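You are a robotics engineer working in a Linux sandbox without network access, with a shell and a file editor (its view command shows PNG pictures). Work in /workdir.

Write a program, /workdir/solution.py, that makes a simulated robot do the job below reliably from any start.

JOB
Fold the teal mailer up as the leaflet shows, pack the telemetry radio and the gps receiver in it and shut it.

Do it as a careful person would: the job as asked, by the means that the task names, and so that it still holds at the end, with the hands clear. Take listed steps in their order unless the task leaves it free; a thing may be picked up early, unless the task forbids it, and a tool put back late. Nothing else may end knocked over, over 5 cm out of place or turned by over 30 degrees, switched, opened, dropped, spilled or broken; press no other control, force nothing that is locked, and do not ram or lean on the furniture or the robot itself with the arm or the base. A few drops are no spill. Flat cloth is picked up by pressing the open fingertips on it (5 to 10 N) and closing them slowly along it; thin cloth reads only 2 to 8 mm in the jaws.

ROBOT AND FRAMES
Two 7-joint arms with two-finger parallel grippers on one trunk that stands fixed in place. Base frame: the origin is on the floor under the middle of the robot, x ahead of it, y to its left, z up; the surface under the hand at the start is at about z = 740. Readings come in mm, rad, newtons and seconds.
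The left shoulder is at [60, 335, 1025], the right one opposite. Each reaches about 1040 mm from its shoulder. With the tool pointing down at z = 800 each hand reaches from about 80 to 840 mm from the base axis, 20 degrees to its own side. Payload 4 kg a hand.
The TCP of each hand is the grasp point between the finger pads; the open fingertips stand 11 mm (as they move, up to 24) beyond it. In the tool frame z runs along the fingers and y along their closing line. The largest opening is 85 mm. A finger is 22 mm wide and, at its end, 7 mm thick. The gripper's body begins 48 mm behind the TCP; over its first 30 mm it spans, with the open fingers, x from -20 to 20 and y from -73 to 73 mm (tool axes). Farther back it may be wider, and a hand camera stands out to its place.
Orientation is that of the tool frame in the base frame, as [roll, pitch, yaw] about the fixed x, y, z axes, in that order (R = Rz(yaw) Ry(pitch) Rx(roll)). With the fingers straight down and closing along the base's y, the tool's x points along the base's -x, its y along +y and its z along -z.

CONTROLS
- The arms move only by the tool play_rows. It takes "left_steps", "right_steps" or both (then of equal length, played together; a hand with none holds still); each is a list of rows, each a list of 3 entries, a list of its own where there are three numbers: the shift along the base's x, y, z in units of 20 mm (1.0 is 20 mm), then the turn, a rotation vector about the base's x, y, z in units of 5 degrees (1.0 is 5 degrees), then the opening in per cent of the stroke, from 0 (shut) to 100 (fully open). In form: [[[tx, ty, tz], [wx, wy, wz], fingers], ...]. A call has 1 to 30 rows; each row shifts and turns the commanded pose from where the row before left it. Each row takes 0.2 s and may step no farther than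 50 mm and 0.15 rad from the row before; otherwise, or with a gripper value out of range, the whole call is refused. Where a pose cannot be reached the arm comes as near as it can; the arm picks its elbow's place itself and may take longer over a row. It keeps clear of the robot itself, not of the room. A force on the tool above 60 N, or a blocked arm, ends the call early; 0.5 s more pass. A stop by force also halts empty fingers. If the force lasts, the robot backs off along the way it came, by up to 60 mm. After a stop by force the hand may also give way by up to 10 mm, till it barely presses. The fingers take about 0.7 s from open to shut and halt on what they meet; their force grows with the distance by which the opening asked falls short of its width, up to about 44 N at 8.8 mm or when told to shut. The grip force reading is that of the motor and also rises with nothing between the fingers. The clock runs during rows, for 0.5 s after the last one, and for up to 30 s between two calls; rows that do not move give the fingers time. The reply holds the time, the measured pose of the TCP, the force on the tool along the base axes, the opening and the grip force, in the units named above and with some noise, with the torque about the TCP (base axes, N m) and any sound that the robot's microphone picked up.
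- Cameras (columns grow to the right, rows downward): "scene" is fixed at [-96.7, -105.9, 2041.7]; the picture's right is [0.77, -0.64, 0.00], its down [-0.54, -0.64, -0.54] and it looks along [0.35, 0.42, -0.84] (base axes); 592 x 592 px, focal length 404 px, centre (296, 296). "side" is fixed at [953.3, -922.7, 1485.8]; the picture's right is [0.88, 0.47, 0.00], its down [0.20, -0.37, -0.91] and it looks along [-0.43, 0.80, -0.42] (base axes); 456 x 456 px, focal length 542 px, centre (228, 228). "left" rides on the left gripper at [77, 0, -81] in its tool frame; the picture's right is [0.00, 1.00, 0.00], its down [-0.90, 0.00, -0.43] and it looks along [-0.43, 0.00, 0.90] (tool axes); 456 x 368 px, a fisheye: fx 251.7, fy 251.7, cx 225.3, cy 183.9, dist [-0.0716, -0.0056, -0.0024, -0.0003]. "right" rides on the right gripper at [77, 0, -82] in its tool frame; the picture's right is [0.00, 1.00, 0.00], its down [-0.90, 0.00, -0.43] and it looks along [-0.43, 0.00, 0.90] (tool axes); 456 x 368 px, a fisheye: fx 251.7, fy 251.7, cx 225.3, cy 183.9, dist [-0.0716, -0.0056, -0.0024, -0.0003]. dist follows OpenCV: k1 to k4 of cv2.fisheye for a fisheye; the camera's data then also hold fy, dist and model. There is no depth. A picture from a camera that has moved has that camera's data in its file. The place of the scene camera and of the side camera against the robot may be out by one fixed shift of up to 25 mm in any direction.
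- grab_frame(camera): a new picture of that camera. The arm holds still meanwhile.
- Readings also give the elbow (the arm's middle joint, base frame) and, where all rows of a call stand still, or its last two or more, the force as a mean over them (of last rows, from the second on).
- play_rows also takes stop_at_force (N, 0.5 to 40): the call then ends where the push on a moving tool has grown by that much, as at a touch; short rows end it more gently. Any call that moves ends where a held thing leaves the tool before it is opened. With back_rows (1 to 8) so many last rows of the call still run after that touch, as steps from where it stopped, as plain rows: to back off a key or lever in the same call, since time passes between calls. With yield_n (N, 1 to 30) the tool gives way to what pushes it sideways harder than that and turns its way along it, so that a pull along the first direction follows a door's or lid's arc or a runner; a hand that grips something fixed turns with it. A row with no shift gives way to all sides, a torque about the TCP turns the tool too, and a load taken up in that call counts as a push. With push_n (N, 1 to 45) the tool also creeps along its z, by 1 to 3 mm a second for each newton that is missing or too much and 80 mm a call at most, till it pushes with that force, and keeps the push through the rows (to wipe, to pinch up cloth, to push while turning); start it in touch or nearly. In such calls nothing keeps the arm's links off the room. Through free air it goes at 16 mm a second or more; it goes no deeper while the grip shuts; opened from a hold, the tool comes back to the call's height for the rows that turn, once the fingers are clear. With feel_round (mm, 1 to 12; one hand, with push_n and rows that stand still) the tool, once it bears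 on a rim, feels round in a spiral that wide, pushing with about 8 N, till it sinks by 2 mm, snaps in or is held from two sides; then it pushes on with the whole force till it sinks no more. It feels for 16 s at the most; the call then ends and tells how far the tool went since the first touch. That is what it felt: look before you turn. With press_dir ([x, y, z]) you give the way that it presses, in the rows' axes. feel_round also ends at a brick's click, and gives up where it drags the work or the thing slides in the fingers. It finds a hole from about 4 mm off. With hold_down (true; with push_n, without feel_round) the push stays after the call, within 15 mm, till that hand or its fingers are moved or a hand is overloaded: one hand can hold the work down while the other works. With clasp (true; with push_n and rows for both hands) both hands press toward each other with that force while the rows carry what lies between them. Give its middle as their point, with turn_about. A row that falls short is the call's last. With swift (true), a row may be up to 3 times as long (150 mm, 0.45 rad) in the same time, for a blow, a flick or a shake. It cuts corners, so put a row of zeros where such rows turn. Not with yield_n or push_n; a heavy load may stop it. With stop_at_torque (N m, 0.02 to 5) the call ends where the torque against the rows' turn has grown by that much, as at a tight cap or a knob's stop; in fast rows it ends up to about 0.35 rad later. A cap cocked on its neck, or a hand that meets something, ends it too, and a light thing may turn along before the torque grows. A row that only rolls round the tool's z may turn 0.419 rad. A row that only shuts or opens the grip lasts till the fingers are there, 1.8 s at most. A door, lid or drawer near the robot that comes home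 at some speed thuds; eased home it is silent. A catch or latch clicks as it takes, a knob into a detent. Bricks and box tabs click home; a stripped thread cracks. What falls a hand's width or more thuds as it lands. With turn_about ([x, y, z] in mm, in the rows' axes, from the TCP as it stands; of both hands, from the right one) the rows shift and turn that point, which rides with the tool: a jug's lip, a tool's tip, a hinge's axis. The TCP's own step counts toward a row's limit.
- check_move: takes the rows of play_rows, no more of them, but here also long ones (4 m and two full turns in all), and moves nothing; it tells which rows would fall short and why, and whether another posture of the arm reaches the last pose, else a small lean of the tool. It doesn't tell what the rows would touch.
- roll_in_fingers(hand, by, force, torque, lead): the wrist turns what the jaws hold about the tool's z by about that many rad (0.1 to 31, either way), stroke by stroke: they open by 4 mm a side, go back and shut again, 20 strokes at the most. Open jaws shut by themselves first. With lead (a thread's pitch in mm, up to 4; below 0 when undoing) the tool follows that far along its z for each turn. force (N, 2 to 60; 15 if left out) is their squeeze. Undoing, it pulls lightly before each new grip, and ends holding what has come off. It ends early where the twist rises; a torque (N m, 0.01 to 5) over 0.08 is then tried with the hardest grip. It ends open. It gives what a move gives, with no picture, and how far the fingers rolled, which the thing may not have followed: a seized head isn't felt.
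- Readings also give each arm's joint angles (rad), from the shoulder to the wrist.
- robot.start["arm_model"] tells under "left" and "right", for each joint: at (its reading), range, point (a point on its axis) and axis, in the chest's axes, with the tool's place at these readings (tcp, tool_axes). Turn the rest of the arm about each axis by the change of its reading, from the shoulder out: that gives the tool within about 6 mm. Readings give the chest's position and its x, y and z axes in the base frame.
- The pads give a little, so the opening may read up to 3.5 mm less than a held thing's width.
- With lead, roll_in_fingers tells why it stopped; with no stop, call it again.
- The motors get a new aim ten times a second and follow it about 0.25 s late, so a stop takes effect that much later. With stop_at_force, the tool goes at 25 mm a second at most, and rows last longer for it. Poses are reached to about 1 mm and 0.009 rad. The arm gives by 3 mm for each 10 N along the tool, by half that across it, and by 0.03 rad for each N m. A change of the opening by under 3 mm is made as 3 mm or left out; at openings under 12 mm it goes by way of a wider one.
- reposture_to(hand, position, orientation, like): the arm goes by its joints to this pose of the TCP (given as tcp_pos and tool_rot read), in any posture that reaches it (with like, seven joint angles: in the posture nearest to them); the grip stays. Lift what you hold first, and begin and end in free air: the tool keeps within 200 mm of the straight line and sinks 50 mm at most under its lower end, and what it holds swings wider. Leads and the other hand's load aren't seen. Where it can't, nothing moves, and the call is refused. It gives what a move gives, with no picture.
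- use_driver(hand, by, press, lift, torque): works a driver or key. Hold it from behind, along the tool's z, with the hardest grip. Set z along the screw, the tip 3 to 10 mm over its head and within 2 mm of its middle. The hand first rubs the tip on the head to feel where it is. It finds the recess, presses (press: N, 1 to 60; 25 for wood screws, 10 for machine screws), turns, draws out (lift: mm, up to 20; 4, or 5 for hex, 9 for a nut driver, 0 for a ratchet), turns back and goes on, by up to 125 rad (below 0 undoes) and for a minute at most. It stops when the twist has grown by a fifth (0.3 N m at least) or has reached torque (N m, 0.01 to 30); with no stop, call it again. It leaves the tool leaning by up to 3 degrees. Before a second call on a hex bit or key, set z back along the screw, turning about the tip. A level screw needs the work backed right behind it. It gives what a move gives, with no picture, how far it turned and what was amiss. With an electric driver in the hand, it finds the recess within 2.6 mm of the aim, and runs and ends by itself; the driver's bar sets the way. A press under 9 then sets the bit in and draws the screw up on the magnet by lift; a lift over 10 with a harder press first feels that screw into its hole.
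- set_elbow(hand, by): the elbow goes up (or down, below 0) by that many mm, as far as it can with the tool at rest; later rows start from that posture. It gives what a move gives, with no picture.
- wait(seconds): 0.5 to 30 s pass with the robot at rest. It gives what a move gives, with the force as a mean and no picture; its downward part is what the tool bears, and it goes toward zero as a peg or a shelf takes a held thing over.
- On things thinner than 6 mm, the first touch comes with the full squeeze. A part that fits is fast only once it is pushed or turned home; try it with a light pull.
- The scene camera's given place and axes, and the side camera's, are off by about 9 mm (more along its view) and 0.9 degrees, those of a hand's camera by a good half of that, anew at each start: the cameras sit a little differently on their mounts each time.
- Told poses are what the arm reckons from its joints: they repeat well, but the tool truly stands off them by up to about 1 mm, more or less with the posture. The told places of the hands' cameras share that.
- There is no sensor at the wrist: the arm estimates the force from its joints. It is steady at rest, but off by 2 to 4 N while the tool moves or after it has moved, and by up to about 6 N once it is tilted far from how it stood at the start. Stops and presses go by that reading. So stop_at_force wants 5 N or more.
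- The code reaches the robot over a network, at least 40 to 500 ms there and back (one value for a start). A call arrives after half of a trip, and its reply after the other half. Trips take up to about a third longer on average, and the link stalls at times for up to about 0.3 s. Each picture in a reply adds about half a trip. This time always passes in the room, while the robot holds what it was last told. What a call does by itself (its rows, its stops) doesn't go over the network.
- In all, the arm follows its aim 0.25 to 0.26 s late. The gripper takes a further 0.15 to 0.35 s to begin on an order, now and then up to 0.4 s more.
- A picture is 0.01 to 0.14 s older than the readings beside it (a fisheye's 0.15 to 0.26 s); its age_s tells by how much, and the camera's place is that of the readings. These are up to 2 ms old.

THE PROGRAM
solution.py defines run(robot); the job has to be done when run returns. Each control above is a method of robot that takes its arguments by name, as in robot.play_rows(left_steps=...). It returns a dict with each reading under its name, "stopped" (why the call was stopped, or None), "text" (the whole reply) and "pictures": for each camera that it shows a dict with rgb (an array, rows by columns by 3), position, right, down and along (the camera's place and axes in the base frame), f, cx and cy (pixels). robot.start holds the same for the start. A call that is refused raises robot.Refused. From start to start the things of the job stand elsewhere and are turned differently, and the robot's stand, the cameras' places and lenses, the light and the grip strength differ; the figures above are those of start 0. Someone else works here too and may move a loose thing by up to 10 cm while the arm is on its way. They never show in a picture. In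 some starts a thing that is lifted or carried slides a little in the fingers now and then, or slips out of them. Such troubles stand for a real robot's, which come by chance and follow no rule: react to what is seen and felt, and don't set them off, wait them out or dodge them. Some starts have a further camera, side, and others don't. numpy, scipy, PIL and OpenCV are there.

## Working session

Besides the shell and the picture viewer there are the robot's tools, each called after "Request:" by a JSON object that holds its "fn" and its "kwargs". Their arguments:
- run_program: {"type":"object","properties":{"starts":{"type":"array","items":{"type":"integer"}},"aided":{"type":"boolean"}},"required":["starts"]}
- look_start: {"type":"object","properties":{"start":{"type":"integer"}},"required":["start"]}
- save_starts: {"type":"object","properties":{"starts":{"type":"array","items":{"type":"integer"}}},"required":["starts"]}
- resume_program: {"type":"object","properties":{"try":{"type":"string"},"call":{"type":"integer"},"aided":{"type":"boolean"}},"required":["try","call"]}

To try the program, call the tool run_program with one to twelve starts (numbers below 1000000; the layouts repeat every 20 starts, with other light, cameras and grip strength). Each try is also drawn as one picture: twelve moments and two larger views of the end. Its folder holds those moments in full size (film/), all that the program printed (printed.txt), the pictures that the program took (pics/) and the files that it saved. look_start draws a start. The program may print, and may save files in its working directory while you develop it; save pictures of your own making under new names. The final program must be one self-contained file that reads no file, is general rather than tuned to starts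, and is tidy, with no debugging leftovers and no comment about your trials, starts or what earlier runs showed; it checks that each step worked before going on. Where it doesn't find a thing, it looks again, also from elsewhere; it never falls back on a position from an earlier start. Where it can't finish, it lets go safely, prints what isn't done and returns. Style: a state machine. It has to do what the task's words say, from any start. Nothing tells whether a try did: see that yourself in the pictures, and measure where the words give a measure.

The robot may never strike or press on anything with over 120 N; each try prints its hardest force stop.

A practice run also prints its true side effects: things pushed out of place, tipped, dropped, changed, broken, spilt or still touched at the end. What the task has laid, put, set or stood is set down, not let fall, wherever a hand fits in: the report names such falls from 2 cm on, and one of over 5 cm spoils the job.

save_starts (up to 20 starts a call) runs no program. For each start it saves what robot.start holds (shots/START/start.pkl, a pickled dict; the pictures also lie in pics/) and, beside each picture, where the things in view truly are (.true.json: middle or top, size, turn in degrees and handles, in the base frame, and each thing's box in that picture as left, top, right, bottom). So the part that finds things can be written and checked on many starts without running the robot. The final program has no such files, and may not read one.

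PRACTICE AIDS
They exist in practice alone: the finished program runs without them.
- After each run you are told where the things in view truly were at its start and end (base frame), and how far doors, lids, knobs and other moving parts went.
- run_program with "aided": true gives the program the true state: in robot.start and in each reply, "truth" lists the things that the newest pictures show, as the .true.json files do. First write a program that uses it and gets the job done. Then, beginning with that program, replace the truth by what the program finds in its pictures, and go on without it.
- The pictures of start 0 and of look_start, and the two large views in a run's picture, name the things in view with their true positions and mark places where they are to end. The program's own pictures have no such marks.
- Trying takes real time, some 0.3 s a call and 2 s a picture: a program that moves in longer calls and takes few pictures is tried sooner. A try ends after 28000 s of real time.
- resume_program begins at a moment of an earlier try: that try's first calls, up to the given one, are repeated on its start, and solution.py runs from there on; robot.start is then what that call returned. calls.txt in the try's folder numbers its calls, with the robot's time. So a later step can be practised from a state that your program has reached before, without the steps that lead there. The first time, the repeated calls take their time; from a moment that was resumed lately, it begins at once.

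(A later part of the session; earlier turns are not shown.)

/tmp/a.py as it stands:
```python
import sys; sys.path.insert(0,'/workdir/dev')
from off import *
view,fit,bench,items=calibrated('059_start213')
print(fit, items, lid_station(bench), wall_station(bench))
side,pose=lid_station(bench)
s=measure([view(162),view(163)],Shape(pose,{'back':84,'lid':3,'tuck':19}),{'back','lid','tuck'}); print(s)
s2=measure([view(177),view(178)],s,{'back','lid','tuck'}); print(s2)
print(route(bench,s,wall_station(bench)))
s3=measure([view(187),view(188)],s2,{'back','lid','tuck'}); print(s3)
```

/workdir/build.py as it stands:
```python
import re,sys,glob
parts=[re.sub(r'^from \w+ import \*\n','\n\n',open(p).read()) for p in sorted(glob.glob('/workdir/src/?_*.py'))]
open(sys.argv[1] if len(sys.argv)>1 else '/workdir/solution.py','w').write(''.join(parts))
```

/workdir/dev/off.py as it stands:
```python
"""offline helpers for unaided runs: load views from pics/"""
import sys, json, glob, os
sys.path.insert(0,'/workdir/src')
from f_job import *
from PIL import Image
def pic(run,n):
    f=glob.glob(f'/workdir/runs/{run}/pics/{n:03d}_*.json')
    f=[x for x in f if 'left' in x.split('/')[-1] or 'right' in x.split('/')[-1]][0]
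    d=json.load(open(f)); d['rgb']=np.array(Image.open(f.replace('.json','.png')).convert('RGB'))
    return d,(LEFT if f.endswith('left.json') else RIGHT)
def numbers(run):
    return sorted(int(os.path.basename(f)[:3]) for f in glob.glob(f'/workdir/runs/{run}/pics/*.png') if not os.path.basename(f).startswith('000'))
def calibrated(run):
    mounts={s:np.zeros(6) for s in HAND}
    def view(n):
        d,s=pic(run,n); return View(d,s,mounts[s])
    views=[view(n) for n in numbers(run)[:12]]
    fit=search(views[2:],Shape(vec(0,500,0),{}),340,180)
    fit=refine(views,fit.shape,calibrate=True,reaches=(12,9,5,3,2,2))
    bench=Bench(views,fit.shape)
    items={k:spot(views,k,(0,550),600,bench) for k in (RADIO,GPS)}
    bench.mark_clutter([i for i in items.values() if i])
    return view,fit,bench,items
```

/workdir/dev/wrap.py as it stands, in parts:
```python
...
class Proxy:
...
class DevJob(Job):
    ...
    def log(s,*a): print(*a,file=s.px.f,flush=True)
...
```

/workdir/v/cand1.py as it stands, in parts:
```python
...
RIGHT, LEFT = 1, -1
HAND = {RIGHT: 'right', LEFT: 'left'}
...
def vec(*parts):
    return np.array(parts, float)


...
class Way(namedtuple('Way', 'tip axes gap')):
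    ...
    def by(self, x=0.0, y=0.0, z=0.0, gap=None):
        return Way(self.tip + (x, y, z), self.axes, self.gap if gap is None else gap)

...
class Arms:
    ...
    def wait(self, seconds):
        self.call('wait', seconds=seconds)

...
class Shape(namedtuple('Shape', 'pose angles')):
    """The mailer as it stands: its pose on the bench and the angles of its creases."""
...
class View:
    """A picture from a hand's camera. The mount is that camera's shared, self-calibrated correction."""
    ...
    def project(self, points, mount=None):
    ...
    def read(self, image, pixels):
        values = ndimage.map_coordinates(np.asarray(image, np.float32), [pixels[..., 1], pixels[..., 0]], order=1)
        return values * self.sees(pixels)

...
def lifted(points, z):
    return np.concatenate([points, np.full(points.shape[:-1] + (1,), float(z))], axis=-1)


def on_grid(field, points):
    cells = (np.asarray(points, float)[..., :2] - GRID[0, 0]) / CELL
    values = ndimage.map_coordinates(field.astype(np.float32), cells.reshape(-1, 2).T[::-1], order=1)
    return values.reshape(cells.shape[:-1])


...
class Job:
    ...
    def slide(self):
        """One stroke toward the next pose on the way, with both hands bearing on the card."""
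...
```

```bash
cd /workdir && cat > solution.py <<'EOF'
import sys; sys.path.insert(0,'/workdir/dev')
def run(robot):
    print(robot.start['text'])
    for c in ('scene','side','left','right'):
        try: robot.grab_frame(camera=c)
        except Exception as e: print(e)
EOF
```

```text
(no output)
```

Request:
{"fn": "resume_program", "kwargs": {"try": "059_start213", "call": 164}}

```text
start 213: the program ran to its end; ended at 322 s after 4 calls; force stops 1, the hardest at 127 N; side effects: spares mailer is still touched; picture: runs/060_start213/film.png
truly, at the start (base frame, mm): teal mailer middle [537.0, -39.0, 741.0], turned -115.0 degrees; telemetry radio middle [473.0, 221.0, 748.0], turned 11.0 degrees; teal mailer inside top [541.0, -41.0, 743.0], turned -115.0 degrees; gps receiver middle [551.0, -268.0, 748.0], turned -102.0 degrees; teal mailer right inner wall middle [460.0, -205.0, 741.0], turned to 0.0 degrees (shut 90.0, open 0.0); teal mailer right wall top middle [474.0, -176.0, 741.0], turned to 0.0 degrees (shut 90.0, open 0.0); teal mailer right outer wall middle [488.0, -146.0, 741.0], turned to -0.0 degrees (shut 90.0, open 0.0); teal mailer right back ear middle [566.0, -173.0, 741.0], turned to 0.0 degrees (shut 90.0, open 0.0); teal mailer left front ear middle [509.0, 94.0, 741.0], turned to -0.0 degrees (shut 90.0, open 0.0); teal mailer right front ear middle [417.0, -103.0, 741.0], turned to -0.0 degrees (shut 90.0, open 0.0); teal mailer right lid wing middle [646.0, -199.0, 741.0], turned to 0.0 degrees (shut 90.0, open 0.0); teal mailer front wall middle [462.0, -4.0, 741.0], turned to 0.0 degrees (shut 90.0, open 0.0); teal mailer left wall top middle [601.0, 97.0, 741.0], turned to 0.0 degrees (shut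 90.0, open 0.0); teal mailer left outer wall middle [587.0, 67.0, 741.0], turned to -0.0 degrees (shut 90.0, open 0.0); teal mailer left inner wall middle [615.0, 127.0, 741.0], turned to 0.0 degrees (shut 90.0, open 0.0); teal mailer back wall middle [613.0, -75.0, 741.0], turned to -0.0 degrees (shut 90.0, open 0.0)
truly, at the end (base frame, mm): teal mailer middle [511.0, 3.0, 741.0], turned -90.0 degrees; telemetry radio middle [657.0, 248.0, 748.0], turned 11.0 degrees; teal mailer inside top [515.0, 3.0, 743.0], turned -90.0 degrees; gps receiver middle [563.0, -341.0, 748.0], turned -94.0 degrees; teal mailer right outer wall middle [511.0, -115.0, 742.0], turned to 0.0 degrees (shut 90.0, open 0.0); teal mailer right back ear middle [576.0, -106.0, 768.0], turned to -6.3 degrees (shut 90.0, open 0.0); teal mailer right wall top middle [511.0, -148.0, 742.0], turned to 0.9 degrees (shut 90.0, open 0.0); teal mailer back wall middle [574.0, 3.0, 770.0], turned to 72.8 degrees (shut 90.0, open 0.0); teal mailer right front ear middle [429.0, -106.0, 742.0], turned to 0.0 degrees (shut 90.0, open 0.0); teal mailer front wall middle [428.0, 3.0, 742.0], turned to 0.0 degrees (shut 90.0, open 0.0); teal mailer right inner wall middle [511.0, -181.0, 742.0], turned to -0.0 degrees (shut 90.0, open 0.0); teal mailer right lid wing middle [594.0, -96.0, 850.0], turned to 0.1 degrees (shut 90.0, open 0.0); teal mailer lid middle [594.0, 3.0, 849.0], turned to 4.6 degrees (shut 90.0, open 0.0); teal mailer left front ear middle [429.0, 111.0, 742.0], turned to 0.0 degrees (shut 90.0, open 0.0); teal mailer left back ear middle [576.0, 111.0, 768.0], turned to -6.3 degrees (shut 90.0, open 0.0); teal mailer left outer wall middle [511.0, 121.0, 742.0], turned to 0.0 degrees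 (shut 90.0, open 0.0)
truly, parts that move: teal mailer right inner wall turns from 90 (shut) to 0 (open) degrees: 0 at the start, 0 to 0 on the way, -0 at the end; teal mailer right wall top turns from 90 (shut) to 0 (open) degrees: 0 at the start, 0 to 1.3 on the way, 0.9 at the end; teal mailer right outer wall turns from 90 (shut) to 0 (open) degrees: -0 at the start, -0 to 0.1 on the way, 0 at the end; teal mailer right back ear turns from 90 (shut) to 0 (open) degrees: 0 at the start, -19.2 to 0.1 on the way, -6.3 at the end; teal mailer left front ear turns from 90 (shut) to 0 (open) degrees: -0 at the start, -0 to -0 on the way, 0 at the end; teal mailer right front ear turns from 90 (shut) to 0 (open) degrees: -0 at the start, -0 to -0 on the way, 0 at the end; teal mailer right lid wing turns from 90 (shut) to 0 (open) degrees: 0 at the start, 0 to 0.1 on the way, 0.1 at the end; teal mailer front wall turns from 90 (shut) to 0 (open) degrees: 0 at the start, 0 to 0 on the way, 0 at the end
time_s: 320.8
left_tcp_pos: [380.8, -18.5, 853.1]
left_tool_rot: [-2.931, -0.003, 3.138]
left_contact_force: [-0.3, 0.3, -0.6]
left_moment: [0.02, 0.1, -0.14]
left_width: 0.0
left_finger_force: 18.5
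left_joint angles: [0.099, 0.787, -0.997, 1.831, 0.75, 0.777, 1.731]
left_elbow: [354.1, 309.0, 1326.0]
right_tcp_pos: [518.5, -65.2, 764.2]
right_tool_rot: [2.637, 0.007, -3.136]
right_contact_force: [-9.8, -7.7, 38.5]
right_moment: [0.1, 0.08, -0.13]
right_width: 0.0
right_finger_force: 25.1
right_joint angles: [-0.281, 1.08, -0.895, 1.749, 0.611, 0.478, 2.407]
right_elbow: [411.7, -440.0, 1227.2]
left joints allow a turn about the tool's z of: [1.745, -6.283]
chest position: [-0.8, -0.2, 1024.9]
chest axes: [[1.0, 0.0, 0.0008], [0.0, 1.0, 0.0001], [-0.0008, -0.0001, 1.0]]
stops so far: 1, the hardest at 127 N
```

Request:
{"fn": "resume_program", "kwargs": {"try": "059_start213", "call": 142}}

```text
start 213: the program ran to its end; ended at 273 s after 4 calls; force stops 1, the hardest at 127 N; side effects: spares mailer right side is still touched; spares mailer left side is still touched; picture: runs/061_start213/film.png
truly, at the start (base frame, mm): teal mailer middle [537.0, -39.0, 741.0], turned -115.0 degrees; telemetry radio middle [473.0, 221.0, 748.0], turned 11.0 degrees; teal mailer inside top [541.0, -41.0, 743.0], turned -115.0 degrees; gps receiver middle [551.0, -268.0, 748.0], turned -102.0 degrees; teal mailer right inner wall middle [460.0, -205.0, 741.0], turned to 0.0 degrees (shut 90.0, open 0.0); teal mailer right wall top middle [474.0, -176.0, 741.0], turned to 0.0 degrees (shut 90.0, open 0.0); teal mailer right outer wall middle [488.0, -146.0, 741.0], turned to -0.0 degrees (shut 90.0, open 0.0); teal mailer right back ear middle [566.0, -173.0, 741.0], turned to 0.0 degrees (shut 90.0, open 0.0); teal mailer left front ear middle [509.0, 94.0, 741.0], turned to -0.0 degrees (shut 90.0, open 0.0); teal mailer right front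 ear middle [417.0, -103.0, 741.0], turned to -0.0 degrees (shut 90.0, open 0.0); teal mailer right lid wing middle [646.0, -199.0, 741.0], turned to 0.0 degrees (shut 90.0, open 0.0); teal mailer front wall middle [462.0, -4.0, 741.0], turned to 0.0 degrees (shut 90.0, open 0.0); teal mailer left wall top middle [601.0, 97.0, 741.0], turned to 0.0 degrees (shut 90.0, open 0.0); teal mailer left outer wall middle [587.0, 67.0, 741.0], turned to -0.0 degrees (shut 90.0, open 0.0); teal mailer left inner wall middle [615.0, 127.0, 741.0], turned to 0.0 degrees (shut 90.0, open 0.0); teal mailer back wall middle [613.0, -75.0, 741.0], turned to -0.0 degrees (shut 90.0, open 0.0)
truly, at the end (base frame, mm): teal mailer middle [393.0, -108.0, 741.0], turned -88.0 degrees; telemetry radio middle [657.0, 248.0, 748.0], turned 11.0 degrees; teal mailer inside top [397.0, -108.0, 743.0], turned -88.0 degrees; gps receiver middle [563.0, -341.0, 748.0], turned -94.0 degrees; teal mailer right outer wall middle [398.0, -226.0, 741.0], turned to -0.0 degrees (shut 90.0, open 0.0); teal mailer left outer wall middle [389.0, 9.0, 741.0], turned to -0.0 degrees (shut 90.0, open 0.0); teal mailer right wall top middle [399.0, -259.0, 742.0], turned to 1.3 degrees (shut 90.0, open 0.0); teal mailer left wall top middle [387.0, 42.0, 742.0], turned to 1.2 degrees (shut 90.0, open 0.0); teal mailer left back ear middle [455.0, 3.0, 767.0], turned to -6.3 degrees (shut 90.0, open 0.0); teal mailer right inner wall middle [401.0, -291.0, 742.0], turned to -0.0 degrees (shut 90.0, open 0.0); teal mailer right back ear middle [463.0, -214.0, 767.0], turned to -6.3 degrees (shut 90.0, open 0.0); teal mailer left inner wall middle [386.0, 75.0, 742.0], turned to -0.1 degrees (shut 90.0,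 open 0.0); teal mailer right front ear middle [316.0, -220.0, 742.0], turned to -0.0 degrees (shut 90.0, open 0.0); teal mailer left front ear middle [307.0, -3.0, 742.0], turned to 0.0 degrees (shut 90.0, open 0.0); teal mailer left lid wing middle [476.0, -6.0, 848.0], turned to -1.3 degrees (shut 90.0, open 0.0); teal mailer right lid wing middle [484.0, -203.0, 849.0], turned to 0.1 degrees (shut 90.0, open 0.0)
truly, parts that move: teal mailer right inner wall turns from 90 (shut) to 0 (open) degrees: 0 at the start, 0 to 0 on the way, -0 at the end; teal mailer right wall top turns from 90 (shut) to 0 (open) degrees: 0 at the start, 0 to 1.3 on the way, 1.3 at the end; teal mailer right outer wall turns from 90 (shut) to 0 (open) degrees: -0 at the start, -0 to 0.1 on the way, -0 at the end; teal mailer right back ear turns from 90 (shut) to 0 (open) degrees: 0 at the start, -19.2 to 0.1 on the way, -6.3 at the end; teal mailer left front ear turns from 90 (shut) to 0 (open) degrees: -0 at the start, -0 to -0 on the way, 0 at the end; teal mailer right front ear turns from 90 (shut) to 0 (open) degrees: -0 at the start, -0 to -0 on the way, -0 at the end; teal mailer right lid wing turns from 90 (shut) to 0 (open) degrees: 0 at the start, 0 to 0.1 on the way, 0.1 at the end; teal mailer front wall turns from 90 (shut) to 0 (open) degrees: 0 at the start, 0 to 0 on the way, 0 at the end
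time_s: 271.9
left_tcp_pos: [404.7, 8.7, 766.7]
left_tool_rot: [-3.14, -0.005, -2.787]
left_contact_force: [-1.3, 1.0, 1.1]
left_moment: [-0.12, 0.0, 0.01]
left_width: 0.0
left_finger_force: 21.5
left_joint angles: [0.257, 0.941, -0.812, 1.744, 0.873, 0.86, 1.314]
left_elbow: [388.1, 251.0, 1277.0]
right_tcp_pos: [395.6, -240.3, 767.0]
right_tool_rot: [-3.133, 0.002, 2.791]
right_contact_force: [-1.0, -0.4, 2.0]
right_moment: [0.13, -0.07, -0.03]
right_width: 0.0
right_finger_force: 21.5
right_joint angles: [-0.183, 0.716, -0.628, 2.166, 0.869, 0.539, 1.677]
right_elbow: [326.7, -386.0, 1345.2]
left joints allow a turn about the tool's z of: [1.92, -6.109]
right joints allow a turn about the tool's z of: [6.283, -1.745]
chest position: [-0.2, 0.2, 1024.7]
chest axes: [[1.0, 0.0, 0.0001], [0.0, 1.0, 0.0], [-0.0001, 0.0, 1.0]]
stops so far: 1, the hardest at 127 N
stopped in row 3 (left hand): the force on the tool passed its limit at 127 N (the readings are from after the stop); the commanded pose is now the measured one
```

```bash
cd /workdir && ls runs/061_start213/pics | tail -12; cat >> /tmp/a.py <<'EOF'
for x in (-9,116,240): print([ (y,round(float(on_grid(bench.inland,np.array([[x,y]]))[0]),1)) for y in range(350,420,10)])
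EOF
python3 /tmp/a.py | tail -3; python3 -c "
from PIL import Image
import glob
fs=sorted(glob.glob('runs/061_start213/pics/*.png'))[-4:]
print(fs)
ims=[Image.open(f).convert('RGB') for f in fs]
W=Image.new('RGB',(1400,1250))
x=0
for f,im in zip(fs,ims):
    if 'scene' in f: W.paste(im.crop((150,150,450,450)).resize((700,700),Image.LANCZOS),(0,0))
    if 'side' in f: W.paste(im.crop((80,80,380,380)).resize((700,700),Image.LANCZOS),(700,0))
    if 'left' in f: W.paste(im.resize((684,552),Image.LANCZOS),(0,700))
    if 'right' in f: W.paste(im.resize((684,552),Image.LANCZOS),(700,700))
W.save('v/a.png')
"
```

```text
172_scene.json
172_scene.png
173_side.json
173_side.png
174_left.json
174_left.png
175_right.json
175_right.png
[(350, -20.0), (360, -10.0), (370, 5.0), (380, 15.0), (390, 25.0), (400, 35.0), (410, 45.0)]
[(350, -20.0), (360, -10.0), (370, 5.0), (380, 15.0), (390, 25.0), (400, 35.0), (410, 45.0)]
[(350, -20.0), (360, -10.0), (370, 5.0), (380, 15.0), (390, 25.0), (400, 35.0), (410, 45.0)]
['runs/061_start213/pics/172_scene.png', 'runs/061_start213/pics/173_side.png', 'runs/061_start213/pics/174_left.png', 'runs/061_start213/pics/175_right.png']
```

View /workdir/v/a.png

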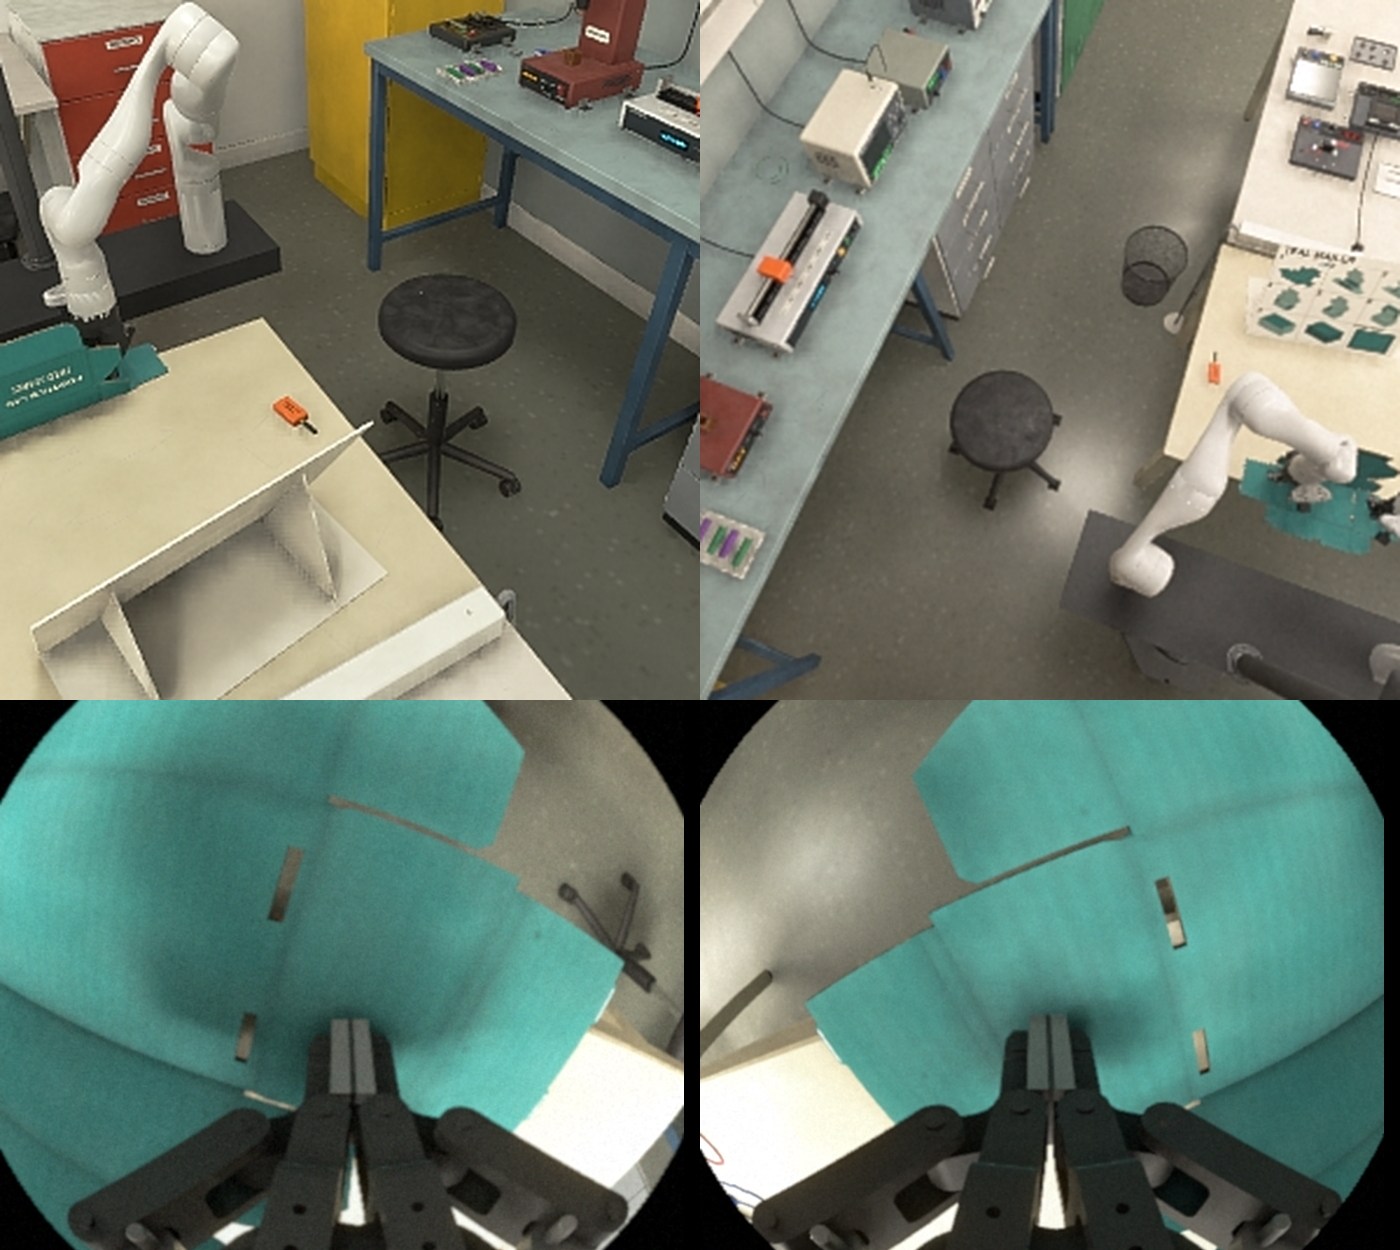

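```bash
cd /workdir && cat > /tmp/b.py <<'EOF'
import sys; sys.path.insert(0,'/workdir/dev')
from off import *
view,fit,bench,items=calibrated('059_start213')
m={s:view(n).mount for s,n in((RIGHT,162),(LEFT,163))}
g=np.stack(np.meshgrid(np.arange(-200,450,1.0),np.arange(600,250,-1.0)),-1)
out=[]
for run,n in (('061_start213',174),('061_start213',175),('059_start213',162),('059_start213',163)):
    d,s=pic(run,n); v=View(d,s,m[s]); px=v.project(lifted(g,0))
    im=np.stack([v.read(v.rgb[...,c],px) for c in range(3)],-1).astype(np.uint8).copy()
    for y in range(300,600,50):
        cv2.line(im,(0,600-y),(649,600-y),(255,0,0),1); cv2.putText(im,str(y),(0,600-y),0,.5,(255,0,255),1)
    out.append(im)
Image.fromarray(np.vstack([np.hstack(out[:2]),np.hstack(out[2:])])).save('/workdir/v/a.png')
EOF
python3 /tmp/b.py
```

```text
(no output)
```

View /workdir/v/a.png

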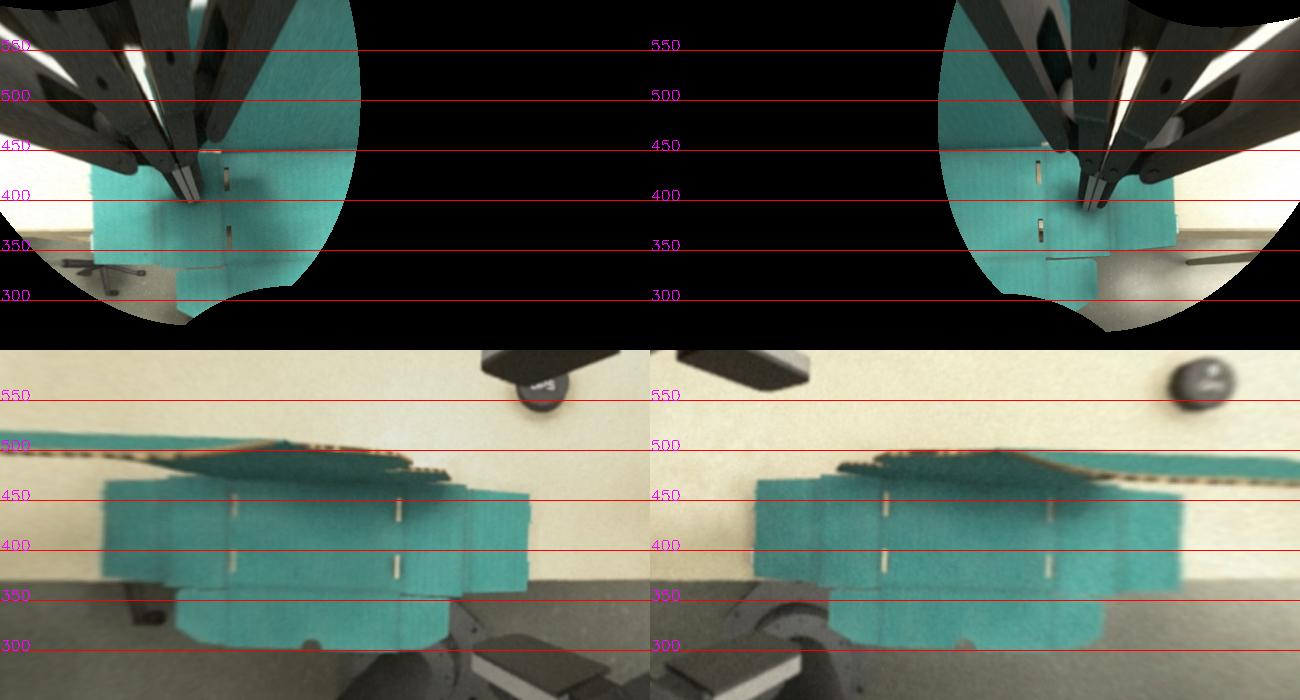

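```bash
cd /workdir && cat > solution.py <<'EOF'
import sys; sys.path.insert(0,'/workdir/dev')
from wrap import *
import off
def run(robot):
    f=open('log.txt','w'); px=Proxy(robot,f); J=DevJob(px); J.px=px; px.job=J; J.shots=[]; J.cfg={}; J.saved={}
    J.arms.wait(0.5)
    J.shape=Shape(vec(116.19,415.68,-1.914),{'back':84.0,'lid':7.0,'tuck':13.5}); J.legs=[vec(0,505,0)]
    for s in HAND: J.arms.aim[s]=J.arms.aim[s].by(gap=85)
    px.verbose=True; J.performing=True; J.state=('slide',)
    J.look=lambda *a,**k: None
    try: J.slide()
    except Exception: J.log(traceback.format_exc())
EOF
```

```text
(no output)
```

Request:
{"fn": "resume_program", "kwargs": {"try": "059_start213", "call": 136, "aided": true}}

```text
start 213: the program ran to its end; ended at 275 s after 7 calls; force stops 0; side effects: none; picture: runs/062_start213/film.png
truly, at the start (base frame, mm): teal mailer middle [537.0, -39.0, 741.0], turned -115.0 degrees; telemetry radio middle [473.0, 221.0, 748.0], turned 11.0 degrees; teal mailer inside top [541.0, -41.0, 743.0], turned -115.0 degrees; gps receiver middle [551.0, -268.0, 748.0], turned -102.0 degrees; teal mailer right inner wall middle [460.0, -205.0, 741.0], turned to 0.0 degrees (shut 90.0, open 0.0); teal mailer right wall top middle [474.0, -176.0, 741.0], turned to 0.0 degrees (shut 90.0, open 0.0); teal mailer right outer wall middle [488.0, -146.0, 741.0], turned to -0.0 degrees (shut 90.0, open 0.0); teal mailer right back ear middle [566.0, -173.0, 741.0], turned to 0.0 degrees (shut 90.0, open 0.0); teal mailer left front ear middle [509.0, 94.0, 741.0], turned to -0.0 degrees (shut 90.0, open 0.0); teal mailer right front ear middle [417.0, -103.0, 741.0], turned to -0.0 degrees (shut 90.0, open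 0.0); teal mailer right lid wing middle [646.0, -199.0, 741.0], turned to 0.0 degrees (shut 90.0, open 0.0); teal mailer front wall middle [462.0, -4.0, 741.0], turned to 0.0 degrees (shut 90.0, open 0.0); teal mailer left wall top middle [601.0, 97.0, 741.0], turned to 0.0 degrees (shut 90.0, open 0.0); teal mailer left outer wall middle [587.0, 67.0, 741.0], turned to -0.0 degrees (shut 90.0, open 0.0); teal mailer left inner wall middle [615.0, 127.0, 741.0], turned to 0.0 degrees (shut 90.0, open 0.0); teal mailer back wall middle [613.0, -75.0, 741.0], turned to -0.0 degrees (shut 90.0, open 0.0)
truly, at the end (base frame, mm): teal mailer middle [509.0, 2.0, 742.0], turned -91.0 degrees; telemetry radio middle [657.0, 248.0, 748.0], turned 11.0 degrees; teal mailer inside top [513.0, 2.0, 743.0], turned -91.0 degrees; gps receiver middle [563.0, -341.0, 748.0], turned -94.0 degrees; teal mailer right lid wing middle [580.0, -98.0, 852.0], turned to 0.1 degrees (shut 90.0, open 0.0); teal mailer left lid wing middle [583.0, 99.0, 852.0], turned to 0.2 degrees (shut 90.0, open 0.0); teal mailer right back ear middle [570.0, -108.0, 768.0], turned to -6.3 degrees (shut 90.0, open 0.0); teal mailer right outer wall middle [507.0, -116.0, 741.0], turned to -0.0 degrees (shut 90.0, open 0.0); teal mailer left wall top middle [512.0, 152.0, 742.0], turned to 0.2 degrees (shut 90.0, open 0.0); teal mailer left outer wall middle [511.0, 120.0, 741.0], turned to -0.0 degrees (shut 90.0, open 0.0); teal mailer left back ear middle [574.0, 109.0, 768.0], turned to -6.3 degrees (shut 90.0, open 0.0); teal mailer right wall top middle [506.0, -149.0, 742.0], turned to 0.2 degrees (shut 90.0, open 0.0); teal mailer left inner wall middle [513.0, 185.0, 742.0], turned to 0.0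 degrees (shut 90.0, open 0.0); teal mailer right inner wall middle [506.0, -182.0, 742.0], turned to -0.0 degrees (shut 90.0, open 0.0); teal mailer right front ear middle [425.0, -106.0, 742.0], turned to 0.0 degrees (shut 90.0, open 0.0); teal mailer left front ear middle [429.0, 112.0, 742.0], turned to 0.0 degrees (shut 90.0, open 0.0)
truly, parts that move: teal mailer right inner wall turns from 90 (shut) to 0 (open) degrees: 0 at the start, 0 to 0 on the way, -0 at the end; teal mailer right wall top turns from 90 (shut) to 0 (open) degrees: 0 at the start, 0 to 0.2 on the way, 0.2 at the end; teal mailer right outer wall turns from 90 (shut) to 0 (open) degrees: -0 at the start, -0 to 0.1 on the way, -0 at the end; teal mailer right back ear turns from 90 (shut) to 0 (open) degrees: 0 at the start, -19.2 to 0.1 on the way, -6.3 at the end; teal mailer left front ear turns from 90 (shut) to 0 (open) degrees: -0 at the start, -0 to -0 on the way, 0 at the end; teal mailer right front ear turns from 90 (shut) to 0 (open) degrees: -0 at the start, -0 to -0 on the way, 0 at the end; teal mailer right lid wing turns from 90 (shut) to 0 (open) degrees: 0 at the start, 0 to 0.1 on the way, 0.1 at the end; teal mailer front wall turns from 90 (shut) to 0 (open) degrees: 0 at the start, 0 to 0 on the way, 0 at the end
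```

```bash
cd /workdir && cat runs/062*/log.txt; cat runs/062*/calls.txt | tail -12
```

```text
    #2 r(165,-34,93) F(1,1,1) w0.0 l(-164,-36,92) F(-1,0,0) w0.0 T=18 LBE=-6 RBE=-6 LID=6 |0,0,0
    #3 r(126,-14,24) F(1,0,1) w0.0 l(-125,-15,25) F(-2,-1,0) w0.0  |0,0,0
    #4 r(125,-15,7) F(0,0,1) w0.0 l(-126,-15,6) F(0,-1,0) w0.0  |0,0,0
    #5 r(125,-15,2) F(1,-1,13) w0.0 l(-126,-15,2) F(-3,-2,13) w0.0  |0,0,0
    #6 r(-6,84,2) F(6,-2,13) w0.0 l(-254,76,2) F(3,-3,10) w0.0  |-120,89,1
    #7 r(-8,85,82) F(0,1,-2) w0.0 l(-258,76,81) F(-1,-1,-2) w0.0  |-121,90,1
132 254.0 s play_rows
133 255.7 s play_rows
134 259.4 s play_rows
135 259.6 s grab_frame
136 259.8 s grab_frame
137 261.1 s wait
138 264.7 s play_rows
139 266.1 s play_rows
140 267.6 s play_rows
141 269.2 s play_rows
142 273.1 s play_rows
143 275.2 s play_rows
```

```bash
cd /workdir && cat > solution.py <<'EOF'
def run(robot):
    keep=('time_s','left_tcp','left_contact','left_moment','right_tcp','right_contact','right_moment','stop','heard')
    print('\n'.join(l for l in robot.start['text'].split('\n') if l.startswith(keep)))
    for c in ('left','right'):
        robot.grab_frame(camera=c)
EOF
```

```text
(no output)
```

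Request:
{"fn": "resume_program", "kwargs": {"try": "059_start213", "call": 141}}

```text
start 213: the program ran to its end; ended at 271 s after 2 calls; force stops 0; side effects: spares mailer right side is still touched; spares mailer left side is still touched; picture: runs/063_start213/film.png
truly, at the start (base frame, mm): teal mailer middle [537.0, -39.0, 741.0], turned -115.0 degrees; telemetry radio middle [473.0, 221.0, 748.0], turned 11.0 degrees; teal mailer inside top [541.0, -41.0, 743.0], turned -115.0 degrees; gps receiver middle [551.0, -268.0, 748.0], turned -102.0 degrees; teal mailer right inner wall middle [460.0, -205.0, 741.0], turned to 0.0 degrees (shut 90.0, open 0.0); teal mailer right wall top middle [474.0, -176.0, 741.0], turned to 0.0 degrees (shut 90.0, open 0.0); teal mailer right outer wall middle [488.0, -146.0, 741.0], turned to -0.0 degrees (shut 90.0, open 0.0); teal mailer right back ear middle [566.0, -173.0, 741.0], turned to 0.0 degrees (shut 90.0, open 0.0); teal mailer left front ear middle [509.0, 94.0, 741.0], turned to -0.0 degrees (shut 90.0, open 0.0); teal mailer right front ear middle [417.0, -103.0, 741.0], turned to -0.0 degrees (shut 90.0, open 0.0); teal mailer right lid wing middle [646.0, -199.0, 741.0], turned to 0.0 degrees (shut 90.0, open 0.0); teal mailer front wall middle [462.0, -4.0, 741.0], turned to 0.0 degrees (shut 90.0, open 0.0); teal mailer left wall top middle [601.0, 97.0, 741.0], turned to 0.0 degrees (shut 90.0, open 0.0); teal mailer left outer wall middle [587.0, 67.0, 741.0], turned to -0.0 degrees (shut 90.0, open 0.0); teal mailer left inner wall middle [615.0, 127.0, 741.0], turned to 0.0 degrees (shut 90.0, open 0.0); teal mailer back wall middle [613.0, -75.0, 741.0], turned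 to -0.0 degrees (shut 90.0, open 0.0)
truly, at the end (base frame, mm): teal mailer middle [416.0, -116.0, 742.0], turned -92.0 degrees; telemetry radio middle [657.0, 248.0, 748.0], turned 11.0 degrees; teal mailer inside top [420.0, -116.0, 743.0], turned -92.0 degrees; gps receiver middle [563.0, -341.0, 748.0], turned -94.0 degrees; teal mailer left outer wall middle [420.0, 2.0, 741.0], turned to -0.0 degrees (shut 90.0, open 0.0); teal mailer right outer wall middle [412.0, -234.0, 741.0], turned to -0.0 degrees (shut 90.0, open 0.0); teal mailer right wall top middle [410.0, -266.0, 741.0], turned to 0.2 degrees (shut 90.0, open 0.0); teal mailer left wall top middle [421.0, 35.0, 741.0], turned to 0.1 degrees (shut 90.0, open 0.0); teal mailer right inner wall middle [409.0, -299.0, 742.0], turned to -0.0 degrees (shut 90.0, open 0.0); teal mailer left inner wall middle [422.0, 67.0, 742.0], turned to 0.0 degrees (shut 90.0, open 0.0); teal mailer right front ear middle [330.0, -221.0, 742.0], turned to -0.0 degrees (shut 90.0, open 0.0); teal mailer left front ear middle [337.0, -4.0, 742.0], turned to 0.0 degrees (shut 90.0, open 0.0); teal mailer left back ear middle [479.0, -9.0, 769.0], turned to -6.3 degrees (shut 90.0, open 0.0); teal mailer right back ear middle [471.0, -226.0, 769.0], turned to -6.3 degrees (shut 90.0, open 0.0); teal mailer left lid wing middle [478.0, -19.0, 853.0], turned to 0.2 degrees (shut 90.0, open 0.0); teal mailer right lid wing middle [472.0, -216.0, 853.0], turned to 0.1 degrees (shut 90.0, open 0.0)
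truly, parts that move: teal mailer right inner wall turns from 90 (shut) to 0 (open) degrees: 0 at the start, 0 to 0 on the way, -0 at the end; teal mailer right wall top turns from 90 (shut) to 0 (open) degrees: 0 at the start, 0 to 0.2 on the way, 0.2 at the end; teal mailer right outer wall turns from 90 (shut) to 0 (open) degrees: -0 at the start, -0 to 0.1 on the way, -0 at the end; teal mailer right back ear turns from 90 (shut) to 0 (open) degrees: 0 at the start, -6.3 to 0 on the way, -6.3 at the end; teal mailer left front ear turns from 90 (shut) to 0 (open) degrees: -0 at the start, -0 to -0 on the way, 0 at the end; teal mailer right front ear turns from 90 (shut) to 0 (open) degrees: -0 at the start, -0 to -0 on the way, -0 at the end; teal mailer right lid wing turns from 90 (shut) to 0 (open) degrees: 0 at the start, 0 to 0.1 on the way, 0.1 at the end; teal mailer front wall turns from 90 (shut) to 0 (open) degrees: 0 at the start, 0 to 0 on the way, 0 at the end
time_s: 270.7
left_tcp_pos: [405.2, 9.3, 766.4]
left_contact_force: [-2.3, 2.9, 14.4]
left_moment: [0.19, 0.07, -0.02]
right_tcp_pos: [396.0, -240.5, 766.4]
right_contact_force: [-2.5, -2.0, 17.8]
right_moment: [0.23, 0.18, -0.01]
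```

```bash
cd /workdir && cat > solution.py <<'EOF'
import sys; sys.path.insert(0,'/workdir/dev')
from wrap import *
def run(robot):
    def rows(dx,dy,n): return [[[dx/20,dy/20,0],[0,0,0],0]]*n
    def say(tag,r):
        print(tag,np.round(r['left_tcp_pos'][:2]),np.round(r['left_contact_force']),np.round(r['right_contact_force']),r['stopped'] or '')
    for k in range(14):
        for sign in (1,-1):
            st=rows(0,0,1)+rows(sign*6.7,sign*8.7,5)
            r=robot.play_rows(left_steps=st,right_steps=st); 
            if sign==1 or r['stopped']: say((k,sign),r)
            if r['stopped']: return
EOF
```

```text
(no output)
```

Request:
{"fn": "resume_program", "kwargs": {"try": "059_start213", "call": 141}}

```text
start 213: the program ran to its end; ended at 323 s after 28 calls; force stops 0; side effects: spares mailer right side is still touched; spares mailer left side is still touched; picture: runs/064_start213/film.png
truly, at the start (base frame, mm): teal mailer middle [537.0, -39.0, 741.0], turned -115.0 degrees; telemetry radio middle [473.0, 221.0, 748.0], turned 11.0 degrees; teal mailer inside top [541.0, -41.0, 743.0], turned -115.0 degrees; gps receiver middle [551.0, -268.0, 748.0], turned -102.0 degrees; teal mailer right inner wall middle [460.0, -205.0, 741.0], turned to 0.0 degrees (shut 90.0, open 0.0); teal mailer right wall top middle [474.0, -176.0, 741.0], turned to 0.0 degrees (shut 90.0, open 0.0); teal mailer right outer wall middle [488.0, -146.0, 741.0], turned to -0.0 degrees (shut 90.0, open 0.0); teal mailer right back ear middle [566.0, -173.0, 741.0], turned to 0.0 degrees (shut 90.0, open 0.0); teal mailer left front ear middle [509.0, 94.0, 741.0], turned to -0.0 degrees (shut 90.0, open 0.0); teal mailer right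 front ear middle [417.0, -103.0, 741.0], turned to -0.0 degrees (shut 90.0, open 0.0); teal mailer right lid wing middle [646.0, -199.0, 741.0], turned to 0.0 degrees (shut 90.0, open 0.0); teal mailer front wall middle [462.0, -4.0, 741.0], turned to 0.0 degrees (shut 90.0, open 0.0); teal mailer left wall top middle [601.0, 97.0, 741.0], turned to 0.0 degrees (shut 90.0, open 0.0); teal mailer left outer wall middle [587.0, 67.0, 741.0], turned to -0.0 degrees (shut 90.0, open 0.0); teal mailer left inner wall middle [615.0, 127.0, 741.0], turned to 0.0 degrees (shut 90.0, open 0.0); teal mailer back wall middle [613.0, -75.0, 741.0], turned to -0.0 degrees (shut 90.0, open 0.0)
truly, at the end (base frame, mm): teal mailer middle [437.0, -112.0, 742.0], turned -90.0 degrees; telemetry radio middle [657.0, 248.0, 748.0], turned 11.0 degrees; teal mailer inside top [441.0, -112.0, 743.0], turned -90.0 degrees; gps receiver middle [563.0, -341.0, 748.0], turned -94.0 degrees; teal mailer left outer wall middle [436.0, 6.0, 741.0], turned to -0.0 degrees (shut 90.0, open 0.0); teal mailer right outer wall middle [437.0, -230.0, 741.0], turned to -0.0 degrees (shut 90.0, open 0.0); teal mailer left wall top middle [436.0, 38.0, 741.0], turned to 0.3 degrees (shut 90.0, open 0.0); teal mailer right wall top middle [437.0, -263.0, 741.0], turned to 0.3 degrees (shut 90.0, open 0.0); teal mailer right front ear middle [355.0, -221.0, 742.0], turned to 0.0 degrees (shut 90.0, open 0.0); teal mailer left front ear middle [354.0, -4.0, 742.0], turned to 0.0 degrees (shut 90.0, open 0.0); teal mailer left inner wall middle [436.0, 71.0, 742.0], turned to 0.0 degrees (shut 90.0, open 0.0); teal mailer right inner wall middle [437.0, -296.0, 742.0], turned to -0.0 degrees (shut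 90.0, open 0.0); teal mailer left back ear middle [500.0, -4.0, 768.0], turned to -6.3 degrees (shut 90.0, open 0.0); teal mailer right back ear middle [500.0, -221.0, 768.0], turned to -6.3 degrees (shut 90.0, open 0.0); teal mailer front wall middle [353.0, -113.0, 742.0], turned to 0.0 degrees (shut 90.0, open 0.0); teal mailer left lid wing middle [515.0, -14.0, 851.0], turned to 0.2 degrees (shut 90.0, open 0.0)
truly, parts that move: teal mailer right inner wall turns from 90 (shut) to 0 (open) degrees: 0 at the start, 0 to 0 on the way, -0 at the end; teal mailer right wall top turns from 90 (shut) to 0 (open) degrees: 0 at the start, 0 to 0.3 on the way, 0.3 at the end; teal mailer right outer wall turns from 90 (shut) to 0 (open) degrees: -0 at the start, -0 to -0 on the way, -0 at the end; teal mailer right back ear turns from 90 (shut) to 0 (open) degrees: 0 at the start, -6.3 to 0 on the way, -6.3 at the end; teal mailer left front ear turns from 90 (shut) to 0 (open) degrees: -0 at the start, -0 to -0 on the way, 0 at the end; teal mailer right front ear turns from 90 (shut) to 0 (open) degrees: -0 at the start, -0 to -0 on the way, 0 at the end; teal mailer right lid wing turns from 90 (shut) to 0 (open) degrees: 0 at the start, 0 to 0.1 on the way, 0.1 at the end; teal mailer front wall turns from 90 (shut) to 0 (open) degrees: 0 at the start, 0 to 0 on the way, 0 at the end
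(0, 1) [437.  47.] [-4. -4. 13.] [-5. -7. 15.] 
(1, 1) [437.  47.] [-2. -4. 15.] [-6. -6. 16.] 
(2, 1) [438.  47.] [-3. -4. 14.] [-4. -6. 16.] 
(3, 1) [438.  47.] [-4. -5. 14.] [-7. -6. 14.] 
(4, 1) [438.  47.] [-3. -2. 12.] [-6. -6. 17.] 
(5, 1) [438.  47.] [-3. -4. 15.] [-5. -6. 16.] 
(6, 1) [437.  47.] [-3. -5. 14.] [-4. -5. 15.] 
(7, 1) [438.  47.] [-3. -4. 14.] [-5. -7. 14.] 
(8, 1) [437.  46.] [-3. -4. 13.] [-5. -6. 15.] 
(9, 1) [437.  47.] [-4. -4. 14.] [-5. -6. 17.] 
(10, 1) [438.  47.] [-3. -4. 14.] [-5. -6. 16.] 
(11, 1) [438.  47.] [-3. -3. 14.] [-3. -5. 14.] 
(12, 1) [438.  47.] [-3. -3. 13.] [-4. -5. 14.] 
(13, 1) [437.  47.] [-2. -4. 13.] [-3. -5. 15.]
```

```bash
cd /workdir && python3 build.py >/dev/null; grep -l "passed its limit" runs/*/log.txt runs/*/printed.txt 2>/dev/null | while read f; do grep -o "row [0-9]* ([a-z]* hand)[^:]*: the force on the tool passed its limit at [0-9]* N" $f | sort -u | sed "s|^|$f |; s/the force on the tool passed its limit//"; done | tail -20; echo; cat runs/059_start214/printed.txt | cut -c1-150
```

```text
runs/040_start3/log.txt row 4 (right hand):  at 60 N
runs/040_start3/log.txt row 4 (right hand):  at 64 N
runs/040_start3/printed.txt row 4 (right hand):  at 60 N
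runs/040_start3/printed.txt row 4 (right hand):  at 64 N
runs/059_start213/printed.txt row 3 (left hand):  at 127 N
runs/059_start214/printed.txt row 23 (left hand):  at 60 N
runs/061_start213/printed.txt row 3 (left hand):  at 127 N

survey
park telemetry radio
slide
slide
bend tuck
raise lid
slide
bend front
raise front
bend inner right
bend inner left
fold ears left
right walls left
roll wall left
fold ears right
roll wall right
pack telemetry radio
  the telemetry radio does not lie still
check
slide
pack telemetry radio
  stopped in row 23 (left hand): the force on the tool passed its limit at 60 N (the readings are from after the stop); the commanded pose is now the 
check
slide
slide
pack telemetry radio
  the mailer is not seen where and as it should be
check
  the mailer is not seen where and as it should be
survey
park telemetry radio
park telemetry radio
  the mailer is not seen where and as it should be
check
  the mailer is not seen where and as it should be
survey
  a pose is out of reach
survey
  a pose is out of reach
survey
  a pose is out of reach
survey
  a pose is out of reach
survey
  a pose is out of reach
survey
  a pose is out of reach
"survey" keeps failing. Not done: packing the telemetry radio, packing the gps receiver, shutting the lid.
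```

```bash
cd /workdir && python3 -c "
from PIL import Image, ImageDraw
import glob
ns=[323,325,327,330,332,336,337]
W=Image.new('RGB',(456*3,368*3))
fs=[glob.glob(f'runs/059_start214/pics/{n}_*.png')[0] for n in ns]
prev=sorted(f for f in glob.glob('runs/059_start214/pics/*.png') if 0<int(f.split('/')[-1][:3])<323)[-2:]
for i,f in enumerate(prev+fs):
    im=Image.open(f).convert('RGB'); ImageDraw.Draw(im).text((5,5),f.split('/')[-1],fill=(255,0,255)); W.paste(im,((i%3)*456,(i//3)*368))
W.save('v/a.png')
"
```

```text
(no output)
```

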